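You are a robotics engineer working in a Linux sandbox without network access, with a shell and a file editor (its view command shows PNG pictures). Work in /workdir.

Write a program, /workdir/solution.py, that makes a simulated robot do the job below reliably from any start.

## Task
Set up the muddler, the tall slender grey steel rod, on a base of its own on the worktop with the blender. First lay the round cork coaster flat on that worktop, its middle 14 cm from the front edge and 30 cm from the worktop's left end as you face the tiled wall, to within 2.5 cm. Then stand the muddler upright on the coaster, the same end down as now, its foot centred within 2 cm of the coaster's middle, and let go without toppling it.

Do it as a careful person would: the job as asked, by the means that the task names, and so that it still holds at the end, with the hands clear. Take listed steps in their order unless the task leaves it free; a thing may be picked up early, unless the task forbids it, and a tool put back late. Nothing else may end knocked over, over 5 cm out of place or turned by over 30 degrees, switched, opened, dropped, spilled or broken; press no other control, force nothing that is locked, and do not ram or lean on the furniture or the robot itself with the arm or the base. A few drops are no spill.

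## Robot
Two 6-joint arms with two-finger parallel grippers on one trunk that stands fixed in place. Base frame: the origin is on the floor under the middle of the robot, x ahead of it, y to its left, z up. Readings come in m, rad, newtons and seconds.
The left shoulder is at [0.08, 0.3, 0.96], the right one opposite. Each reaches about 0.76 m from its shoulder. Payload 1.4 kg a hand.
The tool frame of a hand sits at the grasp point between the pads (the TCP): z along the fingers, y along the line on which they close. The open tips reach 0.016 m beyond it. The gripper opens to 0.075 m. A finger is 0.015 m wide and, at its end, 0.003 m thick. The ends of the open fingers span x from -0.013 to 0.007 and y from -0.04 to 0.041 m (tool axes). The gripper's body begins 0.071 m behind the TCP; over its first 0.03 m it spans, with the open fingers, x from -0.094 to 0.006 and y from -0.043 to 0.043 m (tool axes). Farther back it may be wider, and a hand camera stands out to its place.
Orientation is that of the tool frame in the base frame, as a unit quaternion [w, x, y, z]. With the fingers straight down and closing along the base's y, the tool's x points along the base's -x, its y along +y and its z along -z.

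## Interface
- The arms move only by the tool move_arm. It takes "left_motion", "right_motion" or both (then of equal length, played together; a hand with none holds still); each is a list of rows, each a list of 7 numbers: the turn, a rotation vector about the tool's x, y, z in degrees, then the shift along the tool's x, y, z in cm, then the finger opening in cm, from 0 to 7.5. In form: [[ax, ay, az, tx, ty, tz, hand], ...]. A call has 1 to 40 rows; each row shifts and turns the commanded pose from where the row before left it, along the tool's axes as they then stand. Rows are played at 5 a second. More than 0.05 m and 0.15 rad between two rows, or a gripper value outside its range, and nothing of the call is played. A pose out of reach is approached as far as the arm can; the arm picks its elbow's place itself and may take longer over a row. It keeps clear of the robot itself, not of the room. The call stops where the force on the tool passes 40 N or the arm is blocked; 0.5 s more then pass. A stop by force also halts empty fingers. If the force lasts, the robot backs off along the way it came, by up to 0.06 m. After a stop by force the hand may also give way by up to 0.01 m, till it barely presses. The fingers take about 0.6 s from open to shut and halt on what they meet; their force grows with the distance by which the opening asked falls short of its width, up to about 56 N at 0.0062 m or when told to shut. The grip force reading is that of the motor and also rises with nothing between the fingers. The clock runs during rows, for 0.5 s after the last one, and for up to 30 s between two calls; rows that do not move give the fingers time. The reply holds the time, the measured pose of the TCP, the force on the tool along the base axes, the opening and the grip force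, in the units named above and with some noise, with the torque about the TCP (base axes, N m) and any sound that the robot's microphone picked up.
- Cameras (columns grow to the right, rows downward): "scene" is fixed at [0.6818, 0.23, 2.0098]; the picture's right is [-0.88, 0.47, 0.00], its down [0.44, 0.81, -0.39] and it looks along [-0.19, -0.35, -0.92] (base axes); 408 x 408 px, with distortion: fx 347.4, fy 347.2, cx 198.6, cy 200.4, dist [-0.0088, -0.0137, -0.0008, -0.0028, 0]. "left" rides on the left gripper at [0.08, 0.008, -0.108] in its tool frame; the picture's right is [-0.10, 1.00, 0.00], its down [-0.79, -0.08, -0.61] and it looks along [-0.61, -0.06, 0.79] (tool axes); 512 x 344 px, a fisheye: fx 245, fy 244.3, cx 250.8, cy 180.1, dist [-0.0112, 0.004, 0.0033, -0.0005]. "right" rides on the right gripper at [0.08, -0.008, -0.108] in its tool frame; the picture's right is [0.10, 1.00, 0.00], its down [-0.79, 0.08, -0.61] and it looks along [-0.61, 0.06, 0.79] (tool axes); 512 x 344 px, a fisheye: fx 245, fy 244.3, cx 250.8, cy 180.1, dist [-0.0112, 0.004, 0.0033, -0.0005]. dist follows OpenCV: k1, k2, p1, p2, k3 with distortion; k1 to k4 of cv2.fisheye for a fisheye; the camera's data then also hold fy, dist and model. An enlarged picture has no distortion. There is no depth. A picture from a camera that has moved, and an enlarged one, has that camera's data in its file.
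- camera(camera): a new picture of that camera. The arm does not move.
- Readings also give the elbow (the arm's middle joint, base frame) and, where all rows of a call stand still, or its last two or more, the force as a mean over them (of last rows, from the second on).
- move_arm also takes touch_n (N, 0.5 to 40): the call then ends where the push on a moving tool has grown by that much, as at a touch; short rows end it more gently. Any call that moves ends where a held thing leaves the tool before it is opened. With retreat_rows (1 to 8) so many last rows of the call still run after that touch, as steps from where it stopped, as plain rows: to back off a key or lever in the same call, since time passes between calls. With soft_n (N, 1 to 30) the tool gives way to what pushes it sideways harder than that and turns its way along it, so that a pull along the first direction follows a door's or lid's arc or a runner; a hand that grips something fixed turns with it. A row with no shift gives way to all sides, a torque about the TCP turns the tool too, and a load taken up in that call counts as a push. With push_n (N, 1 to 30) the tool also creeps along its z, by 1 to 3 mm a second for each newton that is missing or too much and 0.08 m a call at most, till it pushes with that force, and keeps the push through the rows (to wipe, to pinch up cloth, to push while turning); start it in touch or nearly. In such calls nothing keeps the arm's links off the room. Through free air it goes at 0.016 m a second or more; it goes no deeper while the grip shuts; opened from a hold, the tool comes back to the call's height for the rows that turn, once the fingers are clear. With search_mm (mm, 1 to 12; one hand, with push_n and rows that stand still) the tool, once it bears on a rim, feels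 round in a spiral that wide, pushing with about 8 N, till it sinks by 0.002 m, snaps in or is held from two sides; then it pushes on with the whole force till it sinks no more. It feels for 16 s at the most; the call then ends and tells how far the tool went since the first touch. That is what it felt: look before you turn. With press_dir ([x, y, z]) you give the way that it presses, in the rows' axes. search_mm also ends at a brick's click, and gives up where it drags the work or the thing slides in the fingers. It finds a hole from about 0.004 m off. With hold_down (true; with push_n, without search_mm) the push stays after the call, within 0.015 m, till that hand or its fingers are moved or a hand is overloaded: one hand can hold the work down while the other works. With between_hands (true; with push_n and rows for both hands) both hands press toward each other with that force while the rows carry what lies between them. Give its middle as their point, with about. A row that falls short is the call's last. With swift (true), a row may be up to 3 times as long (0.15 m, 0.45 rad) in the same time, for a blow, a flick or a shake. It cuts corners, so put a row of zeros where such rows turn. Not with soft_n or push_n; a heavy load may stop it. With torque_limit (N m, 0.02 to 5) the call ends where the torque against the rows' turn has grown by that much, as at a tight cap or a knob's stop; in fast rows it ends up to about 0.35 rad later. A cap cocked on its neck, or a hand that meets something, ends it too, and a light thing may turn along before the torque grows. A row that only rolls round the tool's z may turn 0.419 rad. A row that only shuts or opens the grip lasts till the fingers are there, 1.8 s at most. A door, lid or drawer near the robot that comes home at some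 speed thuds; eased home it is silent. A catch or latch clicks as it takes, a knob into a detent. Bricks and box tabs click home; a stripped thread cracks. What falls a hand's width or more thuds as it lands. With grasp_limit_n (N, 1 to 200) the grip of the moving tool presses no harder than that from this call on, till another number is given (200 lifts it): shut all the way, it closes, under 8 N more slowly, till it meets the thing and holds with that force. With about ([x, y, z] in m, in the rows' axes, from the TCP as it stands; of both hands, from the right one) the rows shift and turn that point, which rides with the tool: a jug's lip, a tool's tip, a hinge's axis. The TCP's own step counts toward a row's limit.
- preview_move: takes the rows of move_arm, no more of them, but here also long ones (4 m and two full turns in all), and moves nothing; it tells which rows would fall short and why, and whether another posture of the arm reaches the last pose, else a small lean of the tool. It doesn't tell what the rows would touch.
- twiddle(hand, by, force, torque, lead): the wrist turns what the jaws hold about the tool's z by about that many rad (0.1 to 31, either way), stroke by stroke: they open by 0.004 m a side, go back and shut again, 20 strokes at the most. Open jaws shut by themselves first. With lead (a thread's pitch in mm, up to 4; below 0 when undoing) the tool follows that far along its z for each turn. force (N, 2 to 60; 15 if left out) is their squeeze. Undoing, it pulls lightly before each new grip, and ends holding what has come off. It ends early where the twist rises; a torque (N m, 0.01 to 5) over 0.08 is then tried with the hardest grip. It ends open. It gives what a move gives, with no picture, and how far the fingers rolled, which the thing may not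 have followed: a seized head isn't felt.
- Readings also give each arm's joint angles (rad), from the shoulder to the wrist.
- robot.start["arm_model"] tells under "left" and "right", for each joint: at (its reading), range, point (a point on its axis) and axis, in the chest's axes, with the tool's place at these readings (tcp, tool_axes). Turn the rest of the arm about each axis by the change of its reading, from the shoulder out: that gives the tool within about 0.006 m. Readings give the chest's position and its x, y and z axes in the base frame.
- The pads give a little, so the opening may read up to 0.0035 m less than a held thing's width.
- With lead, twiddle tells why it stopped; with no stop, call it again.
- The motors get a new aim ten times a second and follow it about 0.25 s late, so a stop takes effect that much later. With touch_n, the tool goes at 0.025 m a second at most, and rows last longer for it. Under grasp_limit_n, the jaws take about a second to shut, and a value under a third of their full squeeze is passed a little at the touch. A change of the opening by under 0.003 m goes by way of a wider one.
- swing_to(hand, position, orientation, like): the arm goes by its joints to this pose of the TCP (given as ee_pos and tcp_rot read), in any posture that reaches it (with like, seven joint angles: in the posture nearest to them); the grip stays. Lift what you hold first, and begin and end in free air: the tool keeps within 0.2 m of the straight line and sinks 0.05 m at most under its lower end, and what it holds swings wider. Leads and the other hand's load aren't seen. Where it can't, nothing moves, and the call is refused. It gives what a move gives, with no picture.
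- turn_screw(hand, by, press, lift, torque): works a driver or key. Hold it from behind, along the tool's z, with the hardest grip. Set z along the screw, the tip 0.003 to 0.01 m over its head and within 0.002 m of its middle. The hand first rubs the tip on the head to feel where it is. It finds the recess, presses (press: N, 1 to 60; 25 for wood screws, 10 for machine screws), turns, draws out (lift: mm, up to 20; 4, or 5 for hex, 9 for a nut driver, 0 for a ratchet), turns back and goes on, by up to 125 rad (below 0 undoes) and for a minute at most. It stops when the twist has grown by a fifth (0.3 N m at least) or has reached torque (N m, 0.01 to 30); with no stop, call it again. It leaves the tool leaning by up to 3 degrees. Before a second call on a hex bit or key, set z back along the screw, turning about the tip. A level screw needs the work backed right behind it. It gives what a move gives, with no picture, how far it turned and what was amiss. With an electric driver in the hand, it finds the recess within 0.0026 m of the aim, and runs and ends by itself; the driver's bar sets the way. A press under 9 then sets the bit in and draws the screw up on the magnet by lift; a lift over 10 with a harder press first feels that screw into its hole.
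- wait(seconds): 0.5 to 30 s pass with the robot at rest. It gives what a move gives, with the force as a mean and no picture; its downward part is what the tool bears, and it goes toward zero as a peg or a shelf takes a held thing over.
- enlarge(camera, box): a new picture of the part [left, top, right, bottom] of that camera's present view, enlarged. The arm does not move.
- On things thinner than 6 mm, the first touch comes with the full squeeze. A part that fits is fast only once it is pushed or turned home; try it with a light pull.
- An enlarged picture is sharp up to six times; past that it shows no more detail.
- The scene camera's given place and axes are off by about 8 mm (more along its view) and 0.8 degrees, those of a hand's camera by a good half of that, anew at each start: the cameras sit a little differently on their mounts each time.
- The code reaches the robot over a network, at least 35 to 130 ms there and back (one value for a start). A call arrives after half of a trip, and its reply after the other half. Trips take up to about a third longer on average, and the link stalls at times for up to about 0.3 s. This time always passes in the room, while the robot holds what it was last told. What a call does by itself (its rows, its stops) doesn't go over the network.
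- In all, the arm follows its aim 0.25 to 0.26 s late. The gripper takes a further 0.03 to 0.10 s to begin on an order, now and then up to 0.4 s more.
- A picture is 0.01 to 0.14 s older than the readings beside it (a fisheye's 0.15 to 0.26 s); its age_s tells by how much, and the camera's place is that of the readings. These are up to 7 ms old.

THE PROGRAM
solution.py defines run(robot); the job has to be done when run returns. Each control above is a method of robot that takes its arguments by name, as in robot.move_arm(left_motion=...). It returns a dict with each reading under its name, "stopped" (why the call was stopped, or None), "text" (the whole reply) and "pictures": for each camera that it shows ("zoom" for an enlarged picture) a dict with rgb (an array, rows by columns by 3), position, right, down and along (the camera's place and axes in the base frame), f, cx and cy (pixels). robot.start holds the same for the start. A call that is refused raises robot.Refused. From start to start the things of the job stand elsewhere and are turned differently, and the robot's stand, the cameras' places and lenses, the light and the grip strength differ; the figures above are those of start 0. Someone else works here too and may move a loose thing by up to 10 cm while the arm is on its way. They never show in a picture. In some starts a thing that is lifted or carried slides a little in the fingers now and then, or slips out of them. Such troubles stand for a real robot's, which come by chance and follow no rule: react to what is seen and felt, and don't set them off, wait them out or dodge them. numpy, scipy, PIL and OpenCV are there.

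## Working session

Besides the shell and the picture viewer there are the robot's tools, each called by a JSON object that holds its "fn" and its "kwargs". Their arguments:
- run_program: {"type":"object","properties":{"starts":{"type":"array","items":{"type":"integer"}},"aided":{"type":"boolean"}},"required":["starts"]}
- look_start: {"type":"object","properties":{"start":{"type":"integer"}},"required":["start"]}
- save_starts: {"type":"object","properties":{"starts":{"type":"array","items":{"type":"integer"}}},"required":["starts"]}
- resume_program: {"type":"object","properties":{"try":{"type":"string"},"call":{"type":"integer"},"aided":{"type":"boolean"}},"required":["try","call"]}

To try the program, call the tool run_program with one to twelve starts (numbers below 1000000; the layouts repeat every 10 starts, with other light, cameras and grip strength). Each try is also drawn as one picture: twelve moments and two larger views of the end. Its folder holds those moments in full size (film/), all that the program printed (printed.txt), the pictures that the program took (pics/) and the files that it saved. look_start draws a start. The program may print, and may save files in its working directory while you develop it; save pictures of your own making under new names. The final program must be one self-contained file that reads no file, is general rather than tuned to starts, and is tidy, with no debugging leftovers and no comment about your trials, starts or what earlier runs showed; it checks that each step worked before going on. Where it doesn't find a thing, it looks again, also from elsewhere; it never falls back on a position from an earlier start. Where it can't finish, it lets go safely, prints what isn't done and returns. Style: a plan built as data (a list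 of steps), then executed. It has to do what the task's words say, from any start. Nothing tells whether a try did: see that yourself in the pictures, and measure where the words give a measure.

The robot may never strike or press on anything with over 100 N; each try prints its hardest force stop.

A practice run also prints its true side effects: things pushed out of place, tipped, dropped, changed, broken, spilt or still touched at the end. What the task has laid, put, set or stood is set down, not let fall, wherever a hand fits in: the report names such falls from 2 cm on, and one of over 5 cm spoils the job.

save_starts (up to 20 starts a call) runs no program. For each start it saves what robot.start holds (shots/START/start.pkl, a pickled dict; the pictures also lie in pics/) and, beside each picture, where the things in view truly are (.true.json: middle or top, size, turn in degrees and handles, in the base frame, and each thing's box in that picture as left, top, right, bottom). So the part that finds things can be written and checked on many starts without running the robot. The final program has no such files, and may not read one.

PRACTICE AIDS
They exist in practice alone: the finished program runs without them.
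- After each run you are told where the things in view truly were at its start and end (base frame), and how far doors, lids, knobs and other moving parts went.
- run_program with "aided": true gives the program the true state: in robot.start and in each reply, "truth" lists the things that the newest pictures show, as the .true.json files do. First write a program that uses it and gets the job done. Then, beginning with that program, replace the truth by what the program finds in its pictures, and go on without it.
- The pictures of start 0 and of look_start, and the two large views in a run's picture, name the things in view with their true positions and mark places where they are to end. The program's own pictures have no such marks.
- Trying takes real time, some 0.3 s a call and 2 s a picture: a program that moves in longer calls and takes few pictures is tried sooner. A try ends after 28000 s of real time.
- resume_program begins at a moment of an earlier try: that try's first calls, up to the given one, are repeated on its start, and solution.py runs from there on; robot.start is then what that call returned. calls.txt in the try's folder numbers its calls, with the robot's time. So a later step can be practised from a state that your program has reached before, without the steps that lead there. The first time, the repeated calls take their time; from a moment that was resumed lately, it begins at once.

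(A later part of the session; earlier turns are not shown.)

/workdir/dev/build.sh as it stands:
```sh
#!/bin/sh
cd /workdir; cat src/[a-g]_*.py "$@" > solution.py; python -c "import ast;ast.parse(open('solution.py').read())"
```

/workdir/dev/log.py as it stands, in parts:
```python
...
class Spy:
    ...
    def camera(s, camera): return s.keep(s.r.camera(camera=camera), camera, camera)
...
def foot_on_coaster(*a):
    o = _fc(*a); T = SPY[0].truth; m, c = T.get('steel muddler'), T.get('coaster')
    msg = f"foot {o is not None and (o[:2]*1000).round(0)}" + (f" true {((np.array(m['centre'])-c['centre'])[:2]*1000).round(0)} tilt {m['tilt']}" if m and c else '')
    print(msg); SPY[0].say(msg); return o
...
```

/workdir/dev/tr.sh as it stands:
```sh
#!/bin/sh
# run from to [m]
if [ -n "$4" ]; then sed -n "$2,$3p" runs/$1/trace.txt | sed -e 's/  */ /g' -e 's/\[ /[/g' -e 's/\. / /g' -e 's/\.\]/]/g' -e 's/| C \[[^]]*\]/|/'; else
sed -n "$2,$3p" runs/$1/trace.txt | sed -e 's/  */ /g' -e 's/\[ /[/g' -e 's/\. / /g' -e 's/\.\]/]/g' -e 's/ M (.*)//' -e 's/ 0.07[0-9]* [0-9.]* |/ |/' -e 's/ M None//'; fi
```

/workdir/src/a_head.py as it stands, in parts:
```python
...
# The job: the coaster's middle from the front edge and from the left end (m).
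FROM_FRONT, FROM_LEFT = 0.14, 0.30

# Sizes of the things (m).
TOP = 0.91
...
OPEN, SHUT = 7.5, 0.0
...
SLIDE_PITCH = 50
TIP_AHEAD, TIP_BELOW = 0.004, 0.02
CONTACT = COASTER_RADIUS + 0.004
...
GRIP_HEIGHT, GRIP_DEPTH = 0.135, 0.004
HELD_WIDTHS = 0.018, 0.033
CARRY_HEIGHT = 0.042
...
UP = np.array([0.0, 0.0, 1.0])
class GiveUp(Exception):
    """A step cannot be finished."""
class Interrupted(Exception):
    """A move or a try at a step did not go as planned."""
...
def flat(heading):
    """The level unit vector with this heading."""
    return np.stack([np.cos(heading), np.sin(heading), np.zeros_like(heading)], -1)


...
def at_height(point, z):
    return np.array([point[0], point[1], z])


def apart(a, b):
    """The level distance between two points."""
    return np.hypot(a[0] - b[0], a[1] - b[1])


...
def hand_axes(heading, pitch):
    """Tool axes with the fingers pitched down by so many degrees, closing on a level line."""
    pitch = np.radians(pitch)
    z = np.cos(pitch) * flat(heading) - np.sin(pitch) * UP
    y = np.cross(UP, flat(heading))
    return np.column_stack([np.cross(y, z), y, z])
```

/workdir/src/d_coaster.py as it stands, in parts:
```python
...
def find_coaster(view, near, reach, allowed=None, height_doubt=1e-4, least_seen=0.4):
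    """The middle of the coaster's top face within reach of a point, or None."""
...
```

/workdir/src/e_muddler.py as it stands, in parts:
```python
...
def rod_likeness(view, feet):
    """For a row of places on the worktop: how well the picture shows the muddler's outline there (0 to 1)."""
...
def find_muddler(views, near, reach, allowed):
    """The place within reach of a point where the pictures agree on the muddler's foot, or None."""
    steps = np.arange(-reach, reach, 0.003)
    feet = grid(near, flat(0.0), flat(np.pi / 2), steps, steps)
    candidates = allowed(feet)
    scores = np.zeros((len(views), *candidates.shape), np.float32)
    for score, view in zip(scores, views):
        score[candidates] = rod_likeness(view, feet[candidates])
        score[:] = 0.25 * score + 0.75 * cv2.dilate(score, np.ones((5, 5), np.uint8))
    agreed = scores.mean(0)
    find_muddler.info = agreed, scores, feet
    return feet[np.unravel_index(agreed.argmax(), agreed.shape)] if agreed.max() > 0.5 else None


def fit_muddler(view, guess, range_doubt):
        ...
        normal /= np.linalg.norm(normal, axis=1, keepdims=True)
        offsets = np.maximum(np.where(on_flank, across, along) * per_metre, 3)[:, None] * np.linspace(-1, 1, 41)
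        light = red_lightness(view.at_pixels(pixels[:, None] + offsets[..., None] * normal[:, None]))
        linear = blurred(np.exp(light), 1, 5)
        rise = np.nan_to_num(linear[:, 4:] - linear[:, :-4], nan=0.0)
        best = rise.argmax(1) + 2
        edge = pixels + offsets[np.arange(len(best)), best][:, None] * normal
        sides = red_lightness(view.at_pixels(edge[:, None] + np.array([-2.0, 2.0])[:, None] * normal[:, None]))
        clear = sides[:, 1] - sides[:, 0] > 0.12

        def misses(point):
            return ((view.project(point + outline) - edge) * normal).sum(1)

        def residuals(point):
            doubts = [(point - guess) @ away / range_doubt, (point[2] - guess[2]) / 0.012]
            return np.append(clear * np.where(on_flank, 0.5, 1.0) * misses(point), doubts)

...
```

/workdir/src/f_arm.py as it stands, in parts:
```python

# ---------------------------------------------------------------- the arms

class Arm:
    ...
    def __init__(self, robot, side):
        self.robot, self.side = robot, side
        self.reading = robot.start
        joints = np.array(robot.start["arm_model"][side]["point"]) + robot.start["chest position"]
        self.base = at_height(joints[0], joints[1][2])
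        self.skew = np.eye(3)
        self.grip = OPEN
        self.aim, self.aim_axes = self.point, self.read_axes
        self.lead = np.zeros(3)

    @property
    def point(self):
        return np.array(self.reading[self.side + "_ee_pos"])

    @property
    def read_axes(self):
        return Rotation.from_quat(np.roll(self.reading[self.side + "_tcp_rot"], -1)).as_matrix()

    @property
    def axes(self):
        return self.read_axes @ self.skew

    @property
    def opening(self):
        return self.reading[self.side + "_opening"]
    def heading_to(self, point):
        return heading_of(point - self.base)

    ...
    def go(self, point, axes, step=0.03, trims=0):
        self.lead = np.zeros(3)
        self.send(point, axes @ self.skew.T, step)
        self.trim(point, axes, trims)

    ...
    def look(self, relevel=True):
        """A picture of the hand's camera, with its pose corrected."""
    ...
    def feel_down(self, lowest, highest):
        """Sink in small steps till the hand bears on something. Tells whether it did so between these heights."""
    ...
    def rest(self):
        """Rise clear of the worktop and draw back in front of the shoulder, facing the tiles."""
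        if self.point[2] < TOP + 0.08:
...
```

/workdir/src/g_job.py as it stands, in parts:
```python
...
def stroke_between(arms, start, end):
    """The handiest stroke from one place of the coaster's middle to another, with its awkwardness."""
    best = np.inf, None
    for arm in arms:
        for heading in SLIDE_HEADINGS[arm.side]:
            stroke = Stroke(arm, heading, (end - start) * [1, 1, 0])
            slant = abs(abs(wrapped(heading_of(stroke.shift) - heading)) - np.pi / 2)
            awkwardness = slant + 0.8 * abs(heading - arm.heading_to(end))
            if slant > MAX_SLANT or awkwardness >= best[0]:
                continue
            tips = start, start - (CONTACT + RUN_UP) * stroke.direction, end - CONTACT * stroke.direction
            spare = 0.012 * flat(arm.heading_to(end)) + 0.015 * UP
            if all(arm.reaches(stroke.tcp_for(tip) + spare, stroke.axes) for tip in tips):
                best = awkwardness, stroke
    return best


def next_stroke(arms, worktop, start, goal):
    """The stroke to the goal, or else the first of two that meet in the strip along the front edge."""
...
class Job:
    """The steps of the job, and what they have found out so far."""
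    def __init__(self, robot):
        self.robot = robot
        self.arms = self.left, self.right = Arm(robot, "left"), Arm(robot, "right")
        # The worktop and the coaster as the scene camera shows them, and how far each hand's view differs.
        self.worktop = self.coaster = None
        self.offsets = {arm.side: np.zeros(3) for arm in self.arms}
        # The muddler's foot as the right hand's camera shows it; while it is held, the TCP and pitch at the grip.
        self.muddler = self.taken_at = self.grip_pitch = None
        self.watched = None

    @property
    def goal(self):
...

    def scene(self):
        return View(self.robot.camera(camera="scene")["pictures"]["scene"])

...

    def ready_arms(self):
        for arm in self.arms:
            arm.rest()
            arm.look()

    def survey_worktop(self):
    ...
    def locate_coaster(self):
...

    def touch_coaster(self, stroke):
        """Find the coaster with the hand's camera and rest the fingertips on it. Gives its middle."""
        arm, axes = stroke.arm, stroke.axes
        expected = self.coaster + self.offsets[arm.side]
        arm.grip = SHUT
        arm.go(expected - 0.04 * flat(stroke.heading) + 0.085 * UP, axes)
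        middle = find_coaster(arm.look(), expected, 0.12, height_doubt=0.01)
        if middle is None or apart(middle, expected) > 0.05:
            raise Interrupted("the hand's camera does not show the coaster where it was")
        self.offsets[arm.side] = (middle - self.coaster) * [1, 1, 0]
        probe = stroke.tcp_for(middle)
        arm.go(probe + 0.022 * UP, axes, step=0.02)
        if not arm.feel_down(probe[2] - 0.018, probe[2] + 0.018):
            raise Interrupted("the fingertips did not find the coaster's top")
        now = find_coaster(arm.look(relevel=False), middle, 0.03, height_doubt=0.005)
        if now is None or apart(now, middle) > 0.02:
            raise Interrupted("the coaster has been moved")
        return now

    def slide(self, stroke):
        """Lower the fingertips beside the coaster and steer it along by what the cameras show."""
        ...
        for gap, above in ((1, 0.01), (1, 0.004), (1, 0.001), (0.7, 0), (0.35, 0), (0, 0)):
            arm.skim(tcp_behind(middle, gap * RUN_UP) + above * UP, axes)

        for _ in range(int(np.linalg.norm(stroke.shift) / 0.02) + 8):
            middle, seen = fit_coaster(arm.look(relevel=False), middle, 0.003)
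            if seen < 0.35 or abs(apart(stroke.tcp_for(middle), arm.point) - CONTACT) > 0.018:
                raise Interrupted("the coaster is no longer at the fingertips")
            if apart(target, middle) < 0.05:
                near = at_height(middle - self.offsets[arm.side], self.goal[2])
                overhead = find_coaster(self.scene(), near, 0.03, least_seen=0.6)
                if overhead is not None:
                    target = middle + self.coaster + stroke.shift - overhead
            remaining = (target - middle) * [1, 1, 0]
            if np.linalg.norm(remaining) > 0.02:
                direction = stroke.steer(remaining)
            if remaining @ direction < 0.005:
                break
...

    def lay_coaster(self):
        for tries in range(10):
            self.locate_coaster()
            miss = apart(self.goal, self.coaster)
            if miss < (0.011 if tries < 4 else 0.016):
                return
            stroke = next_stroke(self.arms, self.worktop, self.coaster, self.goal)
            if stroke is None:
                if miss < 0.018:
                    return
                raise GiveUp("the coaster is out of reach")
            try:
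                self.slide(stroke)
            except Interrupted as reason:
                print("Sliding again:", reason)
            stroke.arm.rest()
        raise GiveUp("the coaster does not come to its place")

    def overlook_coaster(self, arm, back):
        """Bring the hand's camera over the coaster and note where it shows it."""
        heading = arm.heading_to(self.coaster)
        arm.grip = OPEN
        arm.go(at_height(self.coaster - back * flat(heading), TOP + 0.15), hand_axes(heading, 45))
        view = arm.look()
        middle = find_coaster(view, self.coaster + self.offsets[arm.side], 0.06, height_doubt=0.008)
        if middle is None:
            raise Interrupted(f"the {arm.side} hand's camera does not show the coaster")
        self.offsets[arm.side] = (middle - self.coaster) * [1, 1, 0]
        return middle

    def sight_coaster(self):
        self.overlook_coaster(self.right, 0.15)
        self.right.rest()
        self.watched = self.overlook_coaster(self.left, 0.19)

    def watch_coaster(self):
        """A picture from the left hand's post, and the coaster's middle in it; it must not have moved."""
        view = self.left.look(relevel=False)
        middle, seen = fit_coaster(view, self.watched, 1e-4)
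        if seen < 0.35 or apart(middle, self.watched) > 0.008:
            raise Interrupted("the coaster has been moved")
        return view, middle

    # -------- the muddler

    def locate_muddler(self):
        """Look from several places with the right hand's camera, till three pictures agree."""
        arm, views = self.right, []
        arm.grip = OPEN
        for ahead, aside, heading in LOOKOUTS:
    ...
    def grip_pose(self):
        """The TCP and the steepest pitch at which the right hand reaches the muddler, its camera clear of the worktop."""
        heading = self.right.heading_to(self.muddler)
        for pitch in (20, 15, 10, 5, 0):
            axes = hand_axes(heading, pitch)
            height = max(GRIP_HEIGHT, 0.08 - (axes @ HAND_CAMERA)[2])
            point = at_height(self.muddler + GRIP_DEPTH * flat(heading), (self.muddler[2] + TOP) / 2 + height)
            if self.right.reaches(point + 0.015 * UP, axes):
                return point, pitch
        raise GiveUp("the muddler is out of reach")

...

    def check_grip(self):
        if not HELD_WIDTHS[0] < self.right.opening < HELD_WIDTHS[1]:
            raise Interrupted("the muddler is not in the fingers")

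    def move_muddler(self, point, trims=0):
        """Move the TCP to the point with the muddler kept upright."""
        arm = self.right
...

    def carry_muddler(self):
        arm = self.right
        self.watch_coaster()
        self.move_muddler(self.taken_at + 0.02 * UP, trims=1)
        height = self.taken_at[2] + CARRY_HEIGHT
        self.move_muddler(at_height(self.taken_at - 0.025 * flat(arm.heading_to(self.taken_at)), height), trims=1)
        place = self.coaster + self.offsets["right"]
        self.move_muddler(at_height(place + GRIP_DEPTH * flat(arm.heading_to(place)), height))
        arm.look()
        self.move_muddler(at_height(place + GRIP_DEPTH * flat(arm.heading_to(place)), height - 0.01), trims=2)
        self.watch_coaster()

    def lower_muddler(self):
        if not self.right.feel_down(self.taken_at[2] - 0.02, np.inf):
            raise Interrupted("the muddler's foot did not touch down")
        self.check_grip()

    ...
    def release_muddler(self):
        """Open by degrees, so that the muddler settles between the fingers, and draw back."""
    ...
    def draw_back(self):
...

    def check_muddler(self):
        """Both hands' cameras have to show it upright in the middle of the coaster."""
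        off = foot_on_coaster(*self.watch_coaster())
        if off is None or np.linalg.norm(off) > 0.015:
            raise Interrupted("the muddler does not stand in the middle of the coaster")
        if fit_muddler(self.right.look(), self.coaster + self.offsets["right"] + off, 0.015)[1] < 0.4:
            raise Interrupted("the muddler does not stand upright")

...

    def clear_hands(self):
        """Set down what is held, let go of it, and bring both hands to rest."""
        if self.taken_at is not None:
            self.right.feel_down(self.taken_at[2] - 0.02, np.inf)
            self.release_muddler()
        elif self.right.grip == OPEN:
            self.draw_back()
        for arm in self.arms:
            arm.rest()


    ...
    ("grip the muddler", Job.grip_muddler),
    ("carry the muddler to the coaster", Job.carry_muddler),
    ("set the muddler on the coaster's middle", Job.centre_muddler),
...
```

```bash
cd /workdir && dev/tr.sh 014_start1 24 90 | grep -v PICTURE | cut -c1-130 | sed -e 's/ 0.0 [0-9.]* |/ |/' -e 's/ F \[[^]]*\]//'
```

```text
20 l 20.9 [0.4478 0.2014 0.9386] lag [0 0 5] | C [0.46, 0.138] 
21 l 21.7 [0.4474 0.2015 0.935 ] lag [-0 0 5] | C [0.46, 0.138] 
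22 l 22.5 [0.4484 0.2013 0.9321] lag [1 -0 6] | C [0.46, 0.138] 
23 l 23.2 [0.4486 0.2013 0.9317] lag [1 -0 10] | C [0.46, 0.138] 
24 l 24.0 [0.4483 0.2009 0.9316] lag [1 -0 14] | C [0.46, 0.138] 
 fit [0.4674 0.1397 0.9137] seen 0.76 [7 2 -2]
27 l 26.3 [0.4472 0.2008 0.9894] lag [-1 -1 -6] | C [0.46, 0.138] 
28 l 28.3 [0.3009 0.3 1.0928] lag [1 -0 3] | C [0.46, 0.138] 
 fit [0.4719 0.1287 0.916 ] seen 1.00 [12 -9 -0]
coaster off [-60 111] true [-58 111]
STROKE left h=25 shift=[60 -111]
30 l 30.6 [0.4245 0.1244 1.0019] lag [-1 3 1] | C [0.46, 0.138] 
 fit [0.46 0.1366 0.9145] seen 1.00 [0 -1 -2]
33 l 33.0 [0.4557 0.1351 0.9633] lag [-1 0 7] | C [0.46, 0.138] 
34 l 33.8 [0.4557 0.1355 0.9597] lag [-1 1 7] | C [0.46, 0.138] 
35 l 34.5 [0.4562 0.1351 0.9544] lag [-0 0 6] | C [0.46, 0.138] 
36 l 35.3 [0.4563 0.1348 0.9492] lag [-0 -0 5] | C [0.46, 0.138] 
37 l 36.1 [0.4568 0.1346 0.9464] lag [0 -0 6] | C [0.46, 0.138] 
38 l 36.8 [0.4558 0.1352 0.9416] lag [-1 0 5] | C [0.46, 0.138] 
39 l 37.6 [0.4564 0.1347 0.9387] lag [-0 -0 6] | C [0.46, 0.138] 
40 l 38.4 [0.4572 0.1344 0.9368] lag [1 -0 8] | C [0.46, 0.138] 
41 l 39.1 [0.4579 0.1337 0.9363] lag [1 -1 12] | C [0.461, 0.137] 
42 l 39.9 [0.4601 0.1338 0.936 ] lag [4 -1 16] | C [0.463, 0.137] 
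 fit [0.4646 0.137 0.9136] seen 0.94 [2 -0 -2]
45 l 42.4 [0.4587 0.135 0.9568] lag [-2 1 -1] | C [0.463, 0.137] 
46 l 44.0 [0.4267 0.1975 0.9491] lag [0 -1 -3] | C [0.463, 0.137] 
47 l 45.1 [0.427 0.1981 0.9412] lag [0 -0 -1] | C [0.463, 0.137] 
48 l 46.1 [0.4264 0.1982 0.9369] lag [0 -1 0] | C [0.463, 0.137] 
49 l 46.8 [0.4266 0.1982 0.9349] lag [0 -1 2] | C [0.463, 0.137] 
50 l 47.8 [0.426 0.1962 0.9314] lag [-3 2 1] | C [0.463, 0.137] 
51 l 48.8 [0.4272 0.1942 0.9312] lag [-6 6 1] | C [0.463, 0.137] 
52 l 49.7 [0.4329 0.1873 0.9312] lag [-5 7 -0] | C [0.463, 0.137] 
 fit [0.4645 0.1374 0.9142] seen 0.78 [2 0 -2]
55 l 52.7 [0.448 0.1636 0.9338] lag [-1 3 1] | C [0.47, 0.122] 
 fit [0.471 0.1218 0.9142] seen 0.88 [1 -0 -2]
58 l 55.2 [0.4529 0.1481 0.9339] lag [-0 2 2] | C [0.474, 0.107] 
 fit [0.4753 0.1062 0.9141] seen 0.89 [1 -1 -2]
61 l 57.7 [0.4546 0.1326 0.9318] lag [-1 2 1] | C [0.479, 0.092] 
 fit [0.479 0.0908 0.914 ] seen 0.97 [-0 -1 -2]
64 l 60.2 [0.4563 0.1157 0.9325] lag [-1 2 1] | C [0.484, 0.077] 
 fit [0.4834 0.0753 0.9139] seen 0.92 [-1 -2 -2]
67 l 62.7 [0.4586 0.0991 0.933 ] lag [-0 2 2] | C [0.489, 0.063] 
 fit [0.4886 0.0602 0.914 ] seen 0.96 [-0 -3 -2]
 fit [0.5013 0.054 0.916 ] seen 0.81 [12 -9 -0]
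71 l 65.3 [0.4635 0.0838 0.9321] lag [-0 2 2] | C [0.496, 0.048] 
 fit [0.4953 0.0456 0.914 ] seen 0.93 [-1 -2 -2]
 fit [0.5082 0.0397 0.916 ] seen 0.79 [12 -8 -0]
75 l 67.9 [0.4671 0.067 0.9329] lag [0 2 2] | C [0.504, 0.033] 
 fit [0.5024 0.0303 0.9137] seen 0.92 [-2 -3 -2]
 fit [0.515 0.0257 0.916 ] seen 0.81 [11 -7 0]
79 l 70.3 [0.4692 0.0554 0.9315] lag [0 2 2] | C [0.51, 0.024] 
```

```bash
cd /workdir && dev/tr.sh 014_start5 1 36 | cut -c1-130 | sed -e 's/ 0.0 [0-9.]* |/ |/' -e 's/ F \[[^]]*\]//'; ls runs/014_start5/pics; dev/tr.sh 014_start4 75 150 | grep -v PICTURE | cut -c1-130 | sed -e 's/ 0.0[0-9]* [0-9.]* |/ |/' -e 's/ F \[[^]]*\]//' | grep -A70 "STROKE right h=20" | tail -42
```

```text
STEP raise the hands
1 l 1.4 [0.3074 0.3005 0.9911] lag [-1 0 -4] | C [0.536, 0.185] 
2 l 4.6 [0.2993 0.2994 1.0907] lag [-1 -1 1] | C [0.536, 0.185] 
4 PICTURE left left ready_arms [0 0 0] | C [0.536, 0.185]
5 r 7.5 [0.3055 -0.3005 0.9905] lag [-1 0 -4] | C [0.536, 0.185] 
6 r 10.7 [0.2991 -0.2992 1.0912] lag [-1 1 1] | C [0.536, 0.185] 
8 PICTURE right right ready_arms [0 0 0] | C [0.536, 0.185]
STEP find the worktop's corner
9 PICTURE scene scene search_scene None | C [0.536, 0.185]
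STEP lay the coaster at its place
10 PICTURE scene scene search_scene None | C [0.536, 0.185]
 fit [0.5713 0.1798 0.916 ] seen 1.00 [35 -5 0]
coaster off [-32 204] true [-32 208]
STROKE left h=-10 shift=[-18 -164]
11 l 16.4 [0.5325 0.1899 1.0041] lag [1 3 3] | C [0.536, 0.185] 
13 PICTURE left left touch_coaster [0.7 5.9 2.8] | C [0.536, 0.185]
 fit [0.5353 0.1796 0.9366] seen 1.00 [-1 -5 21]
14 l 18.8 [0.5322 0.1829 0.9838] lag [1 3 5] | C [0.545, 0.17] 
15 l 19.6 [0.5322 0.1829 0.9813] lag [1 3 7] | C [0.578, 0.118] 
16 l 20.4 [0.5322 0.1828 0.9767] lag [1 3 6] | C [0.578, 0.118] 
17 l 21.3 [0.5324 0.1828 0.9729] lag [1 3 6] | C [0.578, 0.118] 
18 l 22.1 [0.533 0.1825 0.9687] lag [2 2 6] | C [0.578, 0.118] 
19 l 22.9 [0.532 0.1827 0.9645] lag [1 2 6] | C [0.578, 0.118] 
20 l 23.8 [0.5327 0.1823 0.9608] lag [1 2 6] | C [0.578, 0.118] 
21 l 24.6 [0.5325 0.1828 0.9568] lag [1 3 6] | C [0.578, 0.118] 
22 l 25.4 [0.5317 0.1825 0.9525] lag [0 2 6] | C [0.578, 0.118] 
23 l 26.3 [0.5329 0.1825 0.9488] lag [2 2 6] | C [0.578, 0.118] 
24 l 27.1 [0.533 0.1819 0.9456] lag [2 2 7] | C [0.578, 0.118] 
25 l 27.9 [0.5333 0.1824 0.9449] lag [2 2 10] | C [0.578, 0.118] 
26 l 28.8 [0.5331 0.1822 0.9447] lag [2 2 14] | C [0.578, 0.118] 
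28 PICTURE left left touch_coaster [-0.4 6.2 2.8] | C [0.578, 0.118]
29 l 31.2 [0.5338 0.1832 0.9858] lag [1 1 -9] | C [0.578, 0.118] 
30 l 34.0 [0.3022 0.2992 1.0949] lag [2 -1 5] | C [0.578, 0.118] 
31 PICTURE scene scene search_scene None | C [0.578, 0.118]
 fit [0.6128 0.1135 0.916 ] seen 0.97 [35 -5 0]
coaster off [10 138] true [10 141]
000_left.json
000_left.png
000_right.json
000_right.png
000_scene.json
000_scene.png
005_left.json
005_left.png
010_right.json
010_right.png
011_scene.json
011_scene.png
012_scene.json
012_scene.png
015_left.json
015_left.png
033_left.json
033_left.png
036_scene.json
036_scene.png
```

```bash
cd /workdir && cat > dev/sub.py <<'EOF'
def sub(f,a,b):
    f='/workdir/'+f; s=open(f).read(); assert s.count(a)==1,(f,a,s.count(a)); open(f,'w').write(s.replace(a,b))
def between(f,a,b,new):
    f='/workdir/'+f; s=open(f).read(); i=s.index(a); j=s.index(b,i) if b else len(s); open(f,'w').write(s[:i]+new+s[j:])
EOF
python - <<'EOF'
exec(open('/workdir/dev/sub.py').read())
sub('src/a_head.py',"TIP_AHEAD, TIP_BELOW = 0.004, 0.02","TIP_AHEAD, TIP_BELOW = 0.010, 0.02")
sub('src/e_muddler.py',"score[candidates] = rod_likeness(view, feet[candidates])","score[candidates] = np.concatenate([rod_likeness(view, part) for part in np.array_split(feet[candidates], 8)])")
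sub('src/e_muddler.py',"clear = sides[:, 1] - sides[:, 0] > 0.12","clear = (sides[:, 1] - sides[:, 0] > 0.12) & (on_flank | (pixels[:, 1] - view.centre[1] < 70))")
sub('src/f_arm.py',"""        self.skew = np.eye(3)
""","""        self.skew = np.eye(3)
        self.offset = np.zeros(3)  # from where the scene camera shows a thing to where this hand finds it
""")
sub('src/g_job.py',"spare = 0.012 * flat(arm.heading_to(end)) + 0.015 * UP","spare = arm.offset + 0.01 * flat(arm.heading_to(end)) + 0.015 * UP")
sub('src/g_job.py',"""        # The worktop and the coaster as the scene camera shows them, and how far each hand's view differs.
        self.worktop = self.coaster = None
        self.offsets = {arm.side: np.zeros(3) for arm in self.arms}
        # The muddler's foot as the right hand's camera shows it; while it is held, the TCP and pitch at the grip.
        self.muddler = self.taken_at = self.grip_pitch = None
        self.watched = None
""","""        self.worktop = self.coaster = None  # as the scene camera shows them
        self.watched = None  # the coaster as the left hand's camera shows it
        self.muddler = None  # its foot as the right hand's camera shows it
        self.taken_at = self.grip_pitch = None  # the right hand's pose at the grip, as long as it holds
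""")
between('src/g_job.py',"    def touch_coaster","        probe = ",'''    def overlook_coaster(self, arm, back):
        """Bring the hand's camera over the coaster. Gives the picture and the coaster's middle in it."""
        heading = arm.heading_to(self.coaster)
        radius = max(0.2, apart(self.coaster, arm.base) - back)
        arm.grip = OPEN
        arm.go(at_height(arm.base + radius * flat(heading), TOP + 0.15), hand_axes(heading, 45))
        view = arm.look()
        middle = find_coaster(view, self.coaster, 0.07, height_doubt=0.01)
        if middle is None:
            raise Interrupted(f"the {arm.side} hand's camera does not show the coaster")
        return view, middle

    def match_cameras(self, arm):
        """Show the coaster to a hand's camera and to the scene camera. Tells whether something stands on it."""
        view, middle = self.overlook_coaster(arm, 0.16)
        self.locate_coaster()
        arm.offset = (middle - self.coaster) * [1, 1, 0]
        arm.rest()
        return foot_on_coaster(view, middle) is not None

    def touch_coaster(self, stroke):
        """Find the coaster with the hand's camera and rest the fingertips on it. Gives its middle."""
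        arm, axes = stroke.arm, stroke.axes
        expected = self.coaster + arm.offset
        arm.grip = SHUT
        arm.go(expected - 0.04 * flat(stroke.heading) + 0.09 * UP, axes)
        middle = find_coaster(arm.look(), expected, 0.06, height_doubt=0.01)
        if middle is None or apart(middle, expected) > 0.035:
            raise Interrupted("the coaster is not where it was")
        arm.offset = (middle - self.coaster) * [1, 1, 0]
''')
sub('src/g_job.py',"middle - self.offsets[arm.side], self.goal[2]","middle - arm.offset, self.goal[2]")
between('src/g_job.py',"    def lay_coaster","    def watch_coaster",'''    def lay_coaster(self):
        matched = False
        for tries in range(10):
            self.locate_coaster()
            if self.miss < (0.011 if tries < 4 else 0.016):
                return
            try:
                if not matched:
                    occupied, matched = self.match_cameras(self.left), True
                    self.right.offset = self.left.offset
                stroke = None if occupied else next_stroke(self.arms, self.worktop, self.coaster, self.goal)
                if stroke is None and self.miss < COASTER_LEEWAY:
                    return
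                if stroke is None:
                    raise GiveUp("something stands on the coaster" if occupied else "the coaster is out of reach")
                self.slide(stroke)
                stroke.arm.rest()
            except Interrupted as reason:
                print("Looking for the coaster again:", reason)
                matched = False
                self.rest_arms()
        raise GiveUp("the coaster does not come to its place")

    def sight_coaster(self):
        """Show the right hand where the muddler is to go, and post the left hand to watch there."""
        self.match_cameras(self.right)
        if self.miss > COASTER_LEEWAY:
            raise Interrupted("the coaster has left its place")
        self.watched = self.overlook_coaster(self.left, 0.19)[1]

''')
sub('src/g_job.py','''    def scene(self):''','''    @property
    def miss(self):
        return apart(self.coaster, self.goal)

    def scene(self):''')
sub('src/g_job.py','''    def ready_arms(self):
        for arm in self.arms:
            arm.rest()
            arm.look()
''','''    def rest_arms(self):
        for arm in self.arms:
            arm.rest()

    def ready_arms(self):
        self.rest_arms()
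        for arm in self.arms:
            arm.look()
''')
sub('src/a_head.py',"""FROM_FRONT, FROM_LEFT = 0.14, 0.30
""","""FROM_FRONT, FROM_LEFT = 0.14, 0.30
COASTER_LEEWAY = 0.019
""")
sub('src/g_job.py','(self.muddler[2] + TOP) / 2 + height','self.muddler[2] + height')
between('src/g_job.py',"    def carry_muddler","    def lower_muddler",'''    def lift_muddler(self):
        self.watch_coaster()
        self.move_muddler(self.taken_at + 0.02 * UP, trims=1)
        inward = -0.025 * flat(self.right.heading_to(self.taken_at))
        self.move_muddler(self.taken_at + inward + CARRY_HEIGHT * UP, trims=1)

    def carry_muddler(self):
        arm = self.right
        place = self.coaster + arm.offset
        above = at_height(place + GRIP_DEPTH * flat(arm.heading_to(place)), self.taken_at[2] + CARRY_HEIGHT)
        self.move_muddler(above)
        arm.look()
        self.move_muddler(above - 0.008 * UP, trims=2)
        self.watch_coaster()

''')
sub('src/g_job.py','self.taken_at[2] - 0.02, np.inf):\n            raise','self.taken_at[2] - 0.025, np.inf):\n            raise')
sub('src/g_job.py','self.coaster + self.offsets["right"] + off','self.coaster + self.right.offset + off')
sub('src/g_job.py','''    def check_grip(self):
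        if not HELD_WIDTHS[0] < self.right.opening < HELD_WIDTHS[1]:
''','''    @property
    def holding(self):
        return HELD_WIDTHS[0] < self.right.opening < HELD_WIDTHS[1]

    def check_grip(self):
        if not self.holding:
''')
between('src/g_job.py',"    def clear_hands","# ------------------------------------------",'''    def put_back(self):
        """Stand the held muddler where it was taken from, or failing that where it is."""
        try:
            self.move_muddler(at_height(self.right.point, self.taken_at[2] + CARRY_HEIGHT))
            self.move_muddler(self.taken_at + 0.025 * UP)
        except (Interrupted, self.robot.Refused) as reason:
            print("The muddler could not be taken back:", reason)
        self.right.feel_down(self.taken_at[2] - 0.025, np.inf)

    def clear_hands(self):
        """Let go safely of what is held, and bring both hands to rest."""
        if self.taken_at is not None:
            if self.holding:
                self.put_back()
            self.release_muddler()
        elif self.right.grip == OPEN:
            self.draw_back()
        self.rest_arms()


''')
sub('src/g_job.py','''    ("carry the muddler''','''    ("lift the muddler", Job.lift_muddler),
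    ("carry the muddler''')
EOF
grep -n "offsets\[" src/g_job.py; dev/build.sh dev/log.py
```

```text
(no output)
```

{"fn": "run_program", "kwargs": {"starts": [1,4,5], "aided": true}}

```text
start 1: the program ran to its end; ended at 159 s after 169 calls; force stops 0; side effects: none; picture: runs/015_start1/film.png
truly, at the start (base frame, m): coaster middle [0.448, 0.203, 0.913], turned 39.0 degrees; left back bar worktop top [0.688, 0.027, 0.91], turned -90.0 degrees; steel muddler middle [0.643, -0.172, 1.012], turned -110.0 degrees; sponge middle [0.49, -0.13, 0.926]; blender speed dial middle [0.619, 0.104, 0.995], turned to 0.0 degrees (shut 0.0, open 120.0)
truly, at the end (base frame, m): coaster middle [0.522, 0.034, 0.913], turned 27.0 degrees; left back bar worktop top [0.688, 0.027, 0.91], turned -90.0 degrees; steel muddler middle [0.521, 0.035, 1.018], turned -92.0 degrees; sponge middle [0.49, -0.13, 0.926]; blender speed dial middle [0.619, 0.104, 0.995], turned to 0.0 degrees (shut 0.0, open 120.0)
truly, parts that move: blender speed dial turns from 0 (shut) to 120 (open) degrees: 0 at the start, 0 to 0 on the way, 0 at the end; back bar cupboard door turns from 0 (shut) to 94 (open) degrees: 0 at the start, 0 to 0 on the way, 0 at the end
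coaster off [-71. 175.] true [-70. 176.]
coaster off [-71. 175.] true [-70. 176.]
foot False true [ 195. -375.] tilt 0
STROKE left h=20 shift=[  71. -175.]
coaster off [0. 8.] true [3. 6.]
coaster off [1. 8.] true [3. 6.]
foot False true [ 122. -205.] tilt 0
foot [3. 2.] true [-5. -1.] tilt 2
foot [3. 1.] true [-1.  1.] tilt 0
Done: the muddler stands on the coaster.

start 4: the program ran to its end; ended at 179 s after 175 calls; force stops 0; side effects: none; picture: runs/015_start4/film.png
truly, at the start (base frame, m): coaster middle [0.489, 0.075, 0.913], turned 91.0 degrees; left back bar worktop top [0.688, -0.123, 0.91], turned -90.0 degrees; steel muddler middle [0.642, -0.353, 1.012], turned -130.0 degrees; sponge middle [0.49, -0.28, 0.926]; blender speed dial middle [0.619, -0.046, 0.995], turned to 0.0 degrees (shut 0.0, open 120.0); back bar cupboard door middle [0.427, -0.098, 0.515], turned to 0.0 degrees (shut 0.0, open 94.0)
truly, at the end (base frame, m): coaster middle [0.525, -0.114, 0.913], turned 83.0 degrees; left back bar worktop top [0.688, -0.123, 0.91], turned -90.0 degrees; steel muddler middle [0.526, -0.112, 1.018], turned -104.0 degrees; sponge middle [0.49, -0.28, 0.926]; blender speed dial middle [0.619, -0.046, 0.995], turned to 0.0 degrees (shut 0.0, open 120.0)
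truly, parts that move: blender speed dial turns from 0 (shut) to 120 (open) degrees: 0 at the start, 0 to 0 on the way, 0 at the end; back bar cupboard door turns from 0 (shut) to 94 (open) degrees: 0 at the start, 0 to 0 on the way, 0 at the end; tap spout turns from 0 (shut) to 60 (open) degrees: 0 at the start, 0 to 0 on the way, 0 at the end
coaster off [-32. 193.] true [-29. 198.]
coaster off [-32. 193.] true [-29. 198.]
foot False true [ 153. -428.] tilt 0
STROKE left h=-15 shift=[  32. -193.]
Looking for the coaster again: the coaster has been moved
coaster off [-37. 102.] true [-35. 107.]
coaster off [-37. 102.] true [-35. 107.]
foot False true [ 159. -337.] tilt 0
STROKE right h=20 shift=[  37. -102.]
coaster off [6. 3.] true [7. 9.]
coaster off [6. 3.] true [7. 9.]
foot False true [ 117. -239.] tilt 0
foot [13.  2.] true [ 4. -1.] tilt 4
foot [3. 1.] true [-6. -2.] tilt 4
foot [1. 3.] true [1. 2.] tilt 0
Done: the muddler stands on the coaster.

start 5: the program ran to its end; ended at 216 s after 207 calls; force stops 0; side effects: none; picture: runs/015_start5/film.png
truly, at the start (base frame, m): coaster middle [0.536, 0.185, 0.913], turned -41.0 degrees; left back bar worktop top [0.738, -0.023, 0.91], turned -90.0 degrees; steel muddler middle [0.707, -0.119, 1.012], turned -36.0 degrees; sponge middle [0.54, -0.18, 0.926]
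truly, at the end (base frame, m): coaster middle [0.569, -0.016, 0.913], turned -42.0 degrees; left back bar worktop top [0.738, -0.023, 0.91], turned -90.0 degrees; steel muddler middle [0.566, -0.015, 1.018], turned -22.0 degrees; sponge middle [0.54, -0.18, 0.926]; blender speed dial middle [0.669, 0.054, 0.995], turned to 0.0 degrees (shut 0.0, open 120.0)
truly, parts that move: blender speed dial turns from 0 (shut) to 120 (open) degrees: 0 at the start, 0 to 0 on the way, 0 at the end; back bar cupboard door turns from 0 (shut) to 94 (open) degrees: 0 at the start, 0 to 0 on the way, 0 at the end
coaster off [-32. 204.] true [-32. 208.]
coaster off [-32. 204.] true [-32. 208.]
foot False true [ 171. -304.] tilt 0
STROKE left h=5 shift=[  32. -204.]
coaster off [-1.  3.] true [-0.  7.]
coaster off [-0.  3.] true [-0.  7.]
foot False true [ 139. -103.] tilt 0
foot [21.  5.] true [10. -1.] tilt 6
foot [-1.  2.] true [-11.  -3.] tilt 5
foot [-1.  2.] true [-3.  1.] tilt 0
Could not check that the muddler stands: the muddler does not stand upright
coaster off [-0.  3.] true [1. 7.]
coaster off [0. 3.] true [1. 7.]
foot [0. 4.] true [-3.  1.] tilt 0
Could not grip the muddler: the muddler is out of reach
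Not done: grip the muddler; lift the muddler; carry the muddler to the coaster; set the muddler on the coaster's middle; let go of the muddler; check that the muddler stands; take the hands away
```

```bash
cd /workdir && n=$(grep -n "STEP find the muddler" runs/015_start5/trace.txt | head -1 | cut -d: -f1); dev/tr.sh 015_start5 $n 400 m | cut -c1-190 | sed -e 's/ F \[[^]]*\]//' -e 's/, \[0.9[0-9]*, 1.1[0-9]*\])/)/' | grep -v "^ fit" | head -130
```

```text
STEP find the muddler
91 r 87.1 [0.329 -0.1219 1.0881] lag [-1 -2 -2] 0.075 0.1 | M ([0.707, -0.119, 1.012], 0) 
93 PICTURE right right locate_muddler [-2 0.6 2.3] | M ([0.707, -0.119, 1.012], 0)
94 r 91.2 [0.3302 -0.4002 1.0883] lag [0 -0 -2] 0.075 0.1 | M ([0.707, -0.119, 1.012], 0) 
96 PICTURE right right locate_muddler [-0.9 1.1 0.3] | M ([0.707, -0.119, 1.012], 0)
97 r 94.0 [0.3017 -0.3002 1.0943] lag [2 -0 4] 0.075 0.1 | M ([0.707, -0.119, 1.012], 0) 
99 PICTURE right right locate_muddler [-2 -1.5 4 ] | M ([0.707, -0.119, 1.012], 0)
 mfind [0.7214 -0.1214 0.91 ] score 0.91 [0.707, -0.119, 1.012]
STEP sight the coaster from both hands
100 r 99.9 [0.4595 -0.0962 1.0609] lag [-1 -2 1] 0.075 0.1 | M ([0.707, -0.119, 1.012], 0) 
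102 PICTURE right right overlook_coaster [-1.7 0.7 2.2] | M ([0.707, -0.119, 1.012], 0)
103 PICTURE scene scene search_scene None | M ([0.707, -0.119, 1.012], 0)
coaster off [-0 3] true [-0 7]
104 r 103.9 [0.3012 -0.2988 1.0948] lag [1 1 5] 0.075 0.1 | M ([0.707, -0.119, 1.012], 0) 
foot False true [139 -103] tilt 0
105 l 106.3 [0.4419 0.0759 1.0619] lag [2 1 2] 0.075 0.1 | M ([0.707, -0.119, 1.012], 0) 
107 PICTURE left left overlook_coaster [-1.6 5.6 4.2] | M ([0.707, -0.119, 1.012], 0)
STEP grip the muddler
108 r 112.8 [0.5775 -0.1615 1.0453] lag [-3 -2 0] 0.075 0.1 | M ([0.707, -0.119, 1.012], 0) 
110 PICTURE right right grip_muddler [-1.7 1.8 2.3] | M ([0.707, -0.119, 1.012], 0)
 mfit [0.7038 -0.1219 0.9171] seen 0.98 [-3 -3 7]
111 r 115.4 [0.6191 -0.1473 1.0553] lag [-2 -2 3] 0.075 0.0 | M ([0.707, -0.119, 1.012], 0) 
113 PICTURE right right grip_muddler [-1.5 1.5 2 ] | M ([0.707, -0.119, 1.012], 0)
 mfit [0.7043 -0.1213 0.9175] seen 0.98 [-3 -2 8]
114 r 118.2 [0.6632 -0.1337 1.0571] lag [-2 -1 5] 0.075 0.1 | M ([0.707, -0.119, 1.012], 0) 
115 r 119.1 [0.6643 -0.1315 1.0524] lag [-2 -1 4] 0.075 0.1 | M ([0.707, -0.119, 1.012], 0) 
117 PICTURE right right grip_muddler [-1.1 1.5 2.1] | M ([0.707, -0.119, 1.012], 0)
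 mfit [0.7043 -0.1207 0.9185] seen 0.96 [-3 -2 8]
118 r 121.6 [0.7059 -0.1209 1.0596] lag [-2 -1 6] 0.075 0.0 | M ([0.707, -0.119, 1.012], 0) 
119 r 122.5 [0.7091 -0.1189 1.0522] lag [-1 -1 5] 0.075 0.1 | M ([0.707, -0.119, 1.012], 0) 
121 PICTURE right right grip_muddler [-1 1.1 2.1] | M ([0.707, -0.119, 1.012], 0)
 mfit [0.7071 -0.1185 0.9111] seen 0.82 [0 1 1]
122 r 124.9 [0.7092 -0.1185 1.0534] lag [-1 -0 6] 0.04 0.1 | M ([0.707, -0.119, 1.012], 0) 
123 r 126.3 [0.7089 -0.1181 1.0532] lag [-2 0 6] 0.0256 52.6 | M ([0.708, -0.125, 1.013], 0) 
STEP lift the muddler
125 PICTURE left left watch_coaster [0.2 6.2 2.4] | M ([0.708, -0.125, 1.013], 0)
126 r 128.6 [0.7044 -0.1192 1.0569] lag [-4 -1 -10] 0.0256 52.7 | M ([0.702, -0.126, 1.016], 3) 
127 r 129.7 [0.7087 -0.1182 1.0739] lag [-5 -1 -10] 0.0256 53.2 | M ([0.707, -0.124, 1.033], 1) 
128 r 131.1 [0.6834 -0.1246 1.0834] lag [-1 0 -22] 0.0256 53.4 | M ([0.682, -0.131, 1.042], 2) 
129 r 132.1 [0.6849 -0.1246 1.0897] lag [-1 0 -27] 0.0256 53.1 | M ([0.684, -0.13, 1.048], 1) 
STEP carry the muddler to the coaster
130 r 135.6 [0.5751 -0.0157 1.1024] lag [1 -1 -20] 0.0256 52.8 | M ([0.574, -0.022, 1.059], 1) 
132 PICTURE right right carry_muddler [-1.5 0.6 1.7] | M ([0.574, -0.022, 1.059], 1)
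133 r 137.9 [0.5729 -0.015 1.0855] lag [-1 -0 -22] 0.0256 53.0 | M ([0.572, -0.021, 1.042], 1) 
135 PICTURE left left watch_coaster [0.2 6.2 2.4] | M ([0.572, -0.021, 1.042], 1)
STEP set the muddler on the coaster's middle
136 r 140.0 [0.5727 -0.015 1.0822] lag [-2 -0 -21] 0.0256 52.7 | M ([0.572, -0.021, 1.039], 1) 
137 r 140.8 [0.5721 -0.015 1.0776] lag [-2 -0 -21] 0.0256 52.8 | M ([0.572, -0.021, 1.034], 1) 
138 r 141.7 [0.5722 -0.0152 1.0743] lag [-2 -1 -21] 0.0256 52.8 | M ([0.572, -0.021, 1.031], 1) 
139 r 142.5 [0.572 -0.0153 1.071 ] lag [-2 -1 -20] 0.0256 53.6 | M ([0.571, -0.021, 1.027], 1) 
140 r 143.3 [0.5719 -0.015 1.0689] lag [-2 -0 -18] 0.0256 53.0 | M ([0.572, -0.021, 1.026], 1) 
141 r 144.2 [0.5717 -0.0157 1.0645] lag [-3 -1 -19] 0.0256 52.7 | M ([0.571, -0.021, 1.021], 1) 
142 r 145.0 [0.5716 -0.0152 1.0627] lag [-3 -1 -16] 0.0256 52.7 | M ([0.571, -0.021, 1.02], 2) 
143 r 145.8 [0.5726 -0.0143 1.0619] lag [-2 0 -13] 0.0256 52.6 | M ([0.573, -0.02, 1.019], 2) 
144 r 146.7 [0.573 -0.014 1.0622] lag [-1 1 -9] 0.0256 53.2 | M ([0.574, -0.02, 1.019], 3) 
145 r 147.5 [0.5734 -0.0135 1.0623] lag [-1 1 -5] 0.0256 52.6 | M ([0.575, -0.019, 1.019], 3) 
146 r 148.3 [0.5741 -0.013 1.0619] lag [-0 2 -1] 0.0256 53.3 | M ([0.576, -0.018, 1.019], 4) 
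147 r 149.2 [0.5746 -0.0127 1.062 ] lag [0 2 3] 0.0256 53.1 | M ([0.577, -0.018, 1.02], 5) 
148 r 150.0 [0.575 -0.0122 1.062 ] lag [1 2 7] 0.0256 53.2 | M ([0.578, -0.017, 1.02], 5) 
149 r 150.8 [0.5755 -0.0121 1.0618] lag [1 3 11] 0.0256 53.2 | M ([0.578, -0.017, 1.02], 6) 
151 PICTURE left left watch_coaster [0.2 6.2 2.4] | M ([0.579, -0.017, 1.02], 6)
foot [21 5] true [10 -1] tilt 6
152 r 153.5 [0.5717 -0.0149 1.0623] lag [-3 -0 -19] 0.0256 52.8 | M ([0.572, -0.021, 1.019], 2) 
153 r 154.8 [0.5549 -0.0168 1.0795] lag [1 0 -15] 0.0256 52.2 | M ([0.555, -0.023, 1.036], 1) 
154 r 155.6 [0.5525 -0.0178 1.0723] lag [-1 -0 -19] 0.0256 52.8 | M ([0.551, -0.024, 1.029], 0) 
155 r 156.4 [0.5523 -0.0174 1.0724] lag [-2 -1 -22] 0.0256 53.1 | M ([0.551, -0.024, 1.029], 0) 
156 r 157.3 [0.5528 -0.0171 1.0732] lag [-2 -0 -17] 0.0256 53.3 | M ([0.552, -0.023, 1.03], 1) 
157 r 158.1 [0.5521 -0.0175 1.0687] lag [-3 -1 -18] 0.0256 52.9 | M ([0.551, -0.024, 1.026], 0) 
158 r 158.9 [0.5518 -0.0171 1.0651] lag [-3 -0 -17] 0.0256 53.0 | M ([0.551, -0.024, 1.022], 1) 
159 r 159.8 [0.5521 -0.0174 1.0637] lag [-3 -1 -15] 0.0256 53.3 | M ([0.551, -0.023, 1.021], 1) 
160 r 160.6 [0.5523 -0.0171 1.0617] lag [-2 -0 -13] 0.0255 53.1 | M ([0.552, -0.023, 1.019], 1) 
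161 r 161.4 [0.5533 -0.0163 1.0615] lag [-1 1 -9] 0.0256 53.2 | M ([0.553, -0.022, 1.019], 2) 
162 r 162.3 [0.5536 -0.0158 1.0619] lag [-1 1 -4] 0.0256 53.1 | M ([0.555, -0.021, 1.019], 3) 
163 r 163.1 [0.5545 -0.0157 1.062 ] lag [-0 1 -0] 0.0256 52.8 | M ([0.555, -0.021, 1.019], 3) 
164 r 163.9 [0.555 -0.0152 1.0618] lag [0 2 3] 0.0256 52.9 | M ([0.556, -0.02, 1.019], 4) 
165 r 164.8 [0.5554 -0.0147 1.0618] lag [1 2 7] 0.0256 52.9 | M ([0.557, -0.02, 1.019], 5) 
166 r 165.6 [0.5562 -0.0147 1.0619] lag [1 2 12] 0.0256 52.8 | M ([0.558, -0.019, 1.02], 5) 
168 PICTURE left left watch_coaster [0.2 6.2 2.4] | M ([0.558, -0.019, 1.02], 5)
foot [-1 2] true [-11 -3] tilt 5
STEP let go of the muddler
169 r 168.7 [0.5563 -0.0147 1.0622] lag [2 2 12] 0.0291 0.0 | M ([0.566, -0.015, 1.018], 0) 
170 r 170.2 [0.5565 -0.015 1.0623] lag [2 2 12] 0.0373 0.0 | M ([0.566, -0.015, 1.018], 0) 
171 r 171.6 [0.5563 -0.0147 1.0622] lag [2 2 12] 0.0747 0.1 | M ([0.566, -0.015, 1.018], 0) 
172 r 174.0 [0.4451 -0.0778 1.0621] lag [2 2 -0] 0.0747 0.1 | M ([0.566, -0.015, 1.018], 0) 
STEP check that the muddler stands
174 PICTURE left left watch_coaster [0.2 6.2 2.4] | M ([0.566, -0.015, 1.018], 0)
foot [-1 2] true [-3 1] tilt 0
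176 PICTURE right right check_muddler [-1.9 2.1 1.6] | M ([0.566, -0.015, 1.018], 0)
 mfit [0.5664 -0.0108 0.9227] seen 0.21 [0 4 7]
177 r 179.1 [0.3316 -0.1396 1.0644] lag [1 2 4] 0.0747 0.0 | M ([0.566, -0.015, 1.018], 0) 
178 l 181.6 [0.3017 0.2978 1.0928] lag [2 -2 3] 0.075 0.0 | M ([0.566, -0.015, 1.018], 0) 
179 r 183.4 [0.3006 -0.299 1.086 ] lag [1 1 -4] 0.0747 0.0 | M ([0.566, -0.015, 1.018], 0) 
STEP raise the hands
180 l 184.2 [0.3011 0.2982 1.0936] lag [1 -2 4] 0.075 0.1 | M ([0.566, -0.015, 1.018], 0) 
181 r 185.1 [0.3006 -0.2991 1.0861] lag [1 1 -4] 0.0747 0.1 | M ([0.566, -0.015, 1.018], 0) 
183 PICTURE left left ready_arms [0.2 6.2 2.4] | M ([0.566, -0.015, 1.018], 0)
185 PICTURE right right ready_arms [-1.2 1.6 1.6] | M ([0.566, -0.015, 1.018], 0)
STEP find the worktop's corner
186 PICTURE scene scene search_scene None | M ([0.566, -0.015, 1.018], 0)
STEP lay the coaster at its place
187 PICTURE scene scene search_scene None | M ([0.566, -0.015, 1.018], 0)
coaster off [-0 3] true [1 7]
STEP find the muddler
188 r 190.6 [0.3285 -0.1215 1.0867] lag [-2 -2 -3] 0.0747 0.1 | M ([0.566, -0.015, 1.018], 0) 
190 PICTURE right right locate_muddler [-2 0.5 2.2] | M ([0.566, -0.015, 1.018], 0)
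191 r 194.6 [0.3287 -0.3977 1.0859] lag [-1 2 -4] 0.0747 0.1 | M ([0.566, -0.015, 1.018], 0) 
193 PICTURE right right locate_muddler [-0.6 1.1 0.4] | M ([0.566, -0.015, 1.018], 0)
194 r 197.5 [0.3008 -0.2993 1.0933] lag [1 1 3] 0.0747 0.1 | M ([0.566, -0.015, 1.018], 0) 
196 PICTURE right right locate_muddler [-1.6 -1.7 4.1] | M ([0.566, -0.015, 1.018], 0)
 mfind [0.7274 0.0016 0.91 ] score 0.51 [0.566, -0.015, 1.018]
STEP sight the coaster from both hands
197 r 203.4 [0.4591 -0.0962 1.0604] lag [-1 -2 0] 0.0747 0.1 | M ([0.566, -0.015, 1.018], 0) 
199 PICTURE right right overlook_coaster [-1.8 0.7 2.2] | M ([0.566, -0.015, 1.018], 0)
200 PICTURE scene scene search_scene None | M ([0.566, -0.015, 1.018], 0)
coaster off [0 3] true [1 7]
201 r 207.5 [0.3001 -0.2986 1.0938] lag [0 1 4] 0.0747 0.0 | M ([0.566, -0.015, 1.018], 0) 
foot [0 4] true [-3 1] tilt 0
202 l 209.9 [0.4414 0.0773 1.0622] lag [1 2 2] 0.075 0.1 | M ([0.566, -0.015, 1.018], 0) 
204 PICTURE left left overlook_coaster [-0.1 5.4 2.5] | M ([0.566, -0.015, 1.018], 0)
STEP grip the muddler
205 r 212.2 [0.2996 -0.2984 1.0943] lag [-1 0 0] 0.0747 0.1 | M ([0.566, -0.015, 1.018], 0) 
206 l 214.6 [0.3016 0.2975 1.0937] lag [2 -3 4] 0.075 0.0 | M ([0.566, -0.015, 1.018], 0) 
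207 r 215.5 [0.2994 -0.2996 1.092 ] lag [-1 0 2] 0.0747 0.1 | M ([0.566, -0.015, 1.018], 0) 
```

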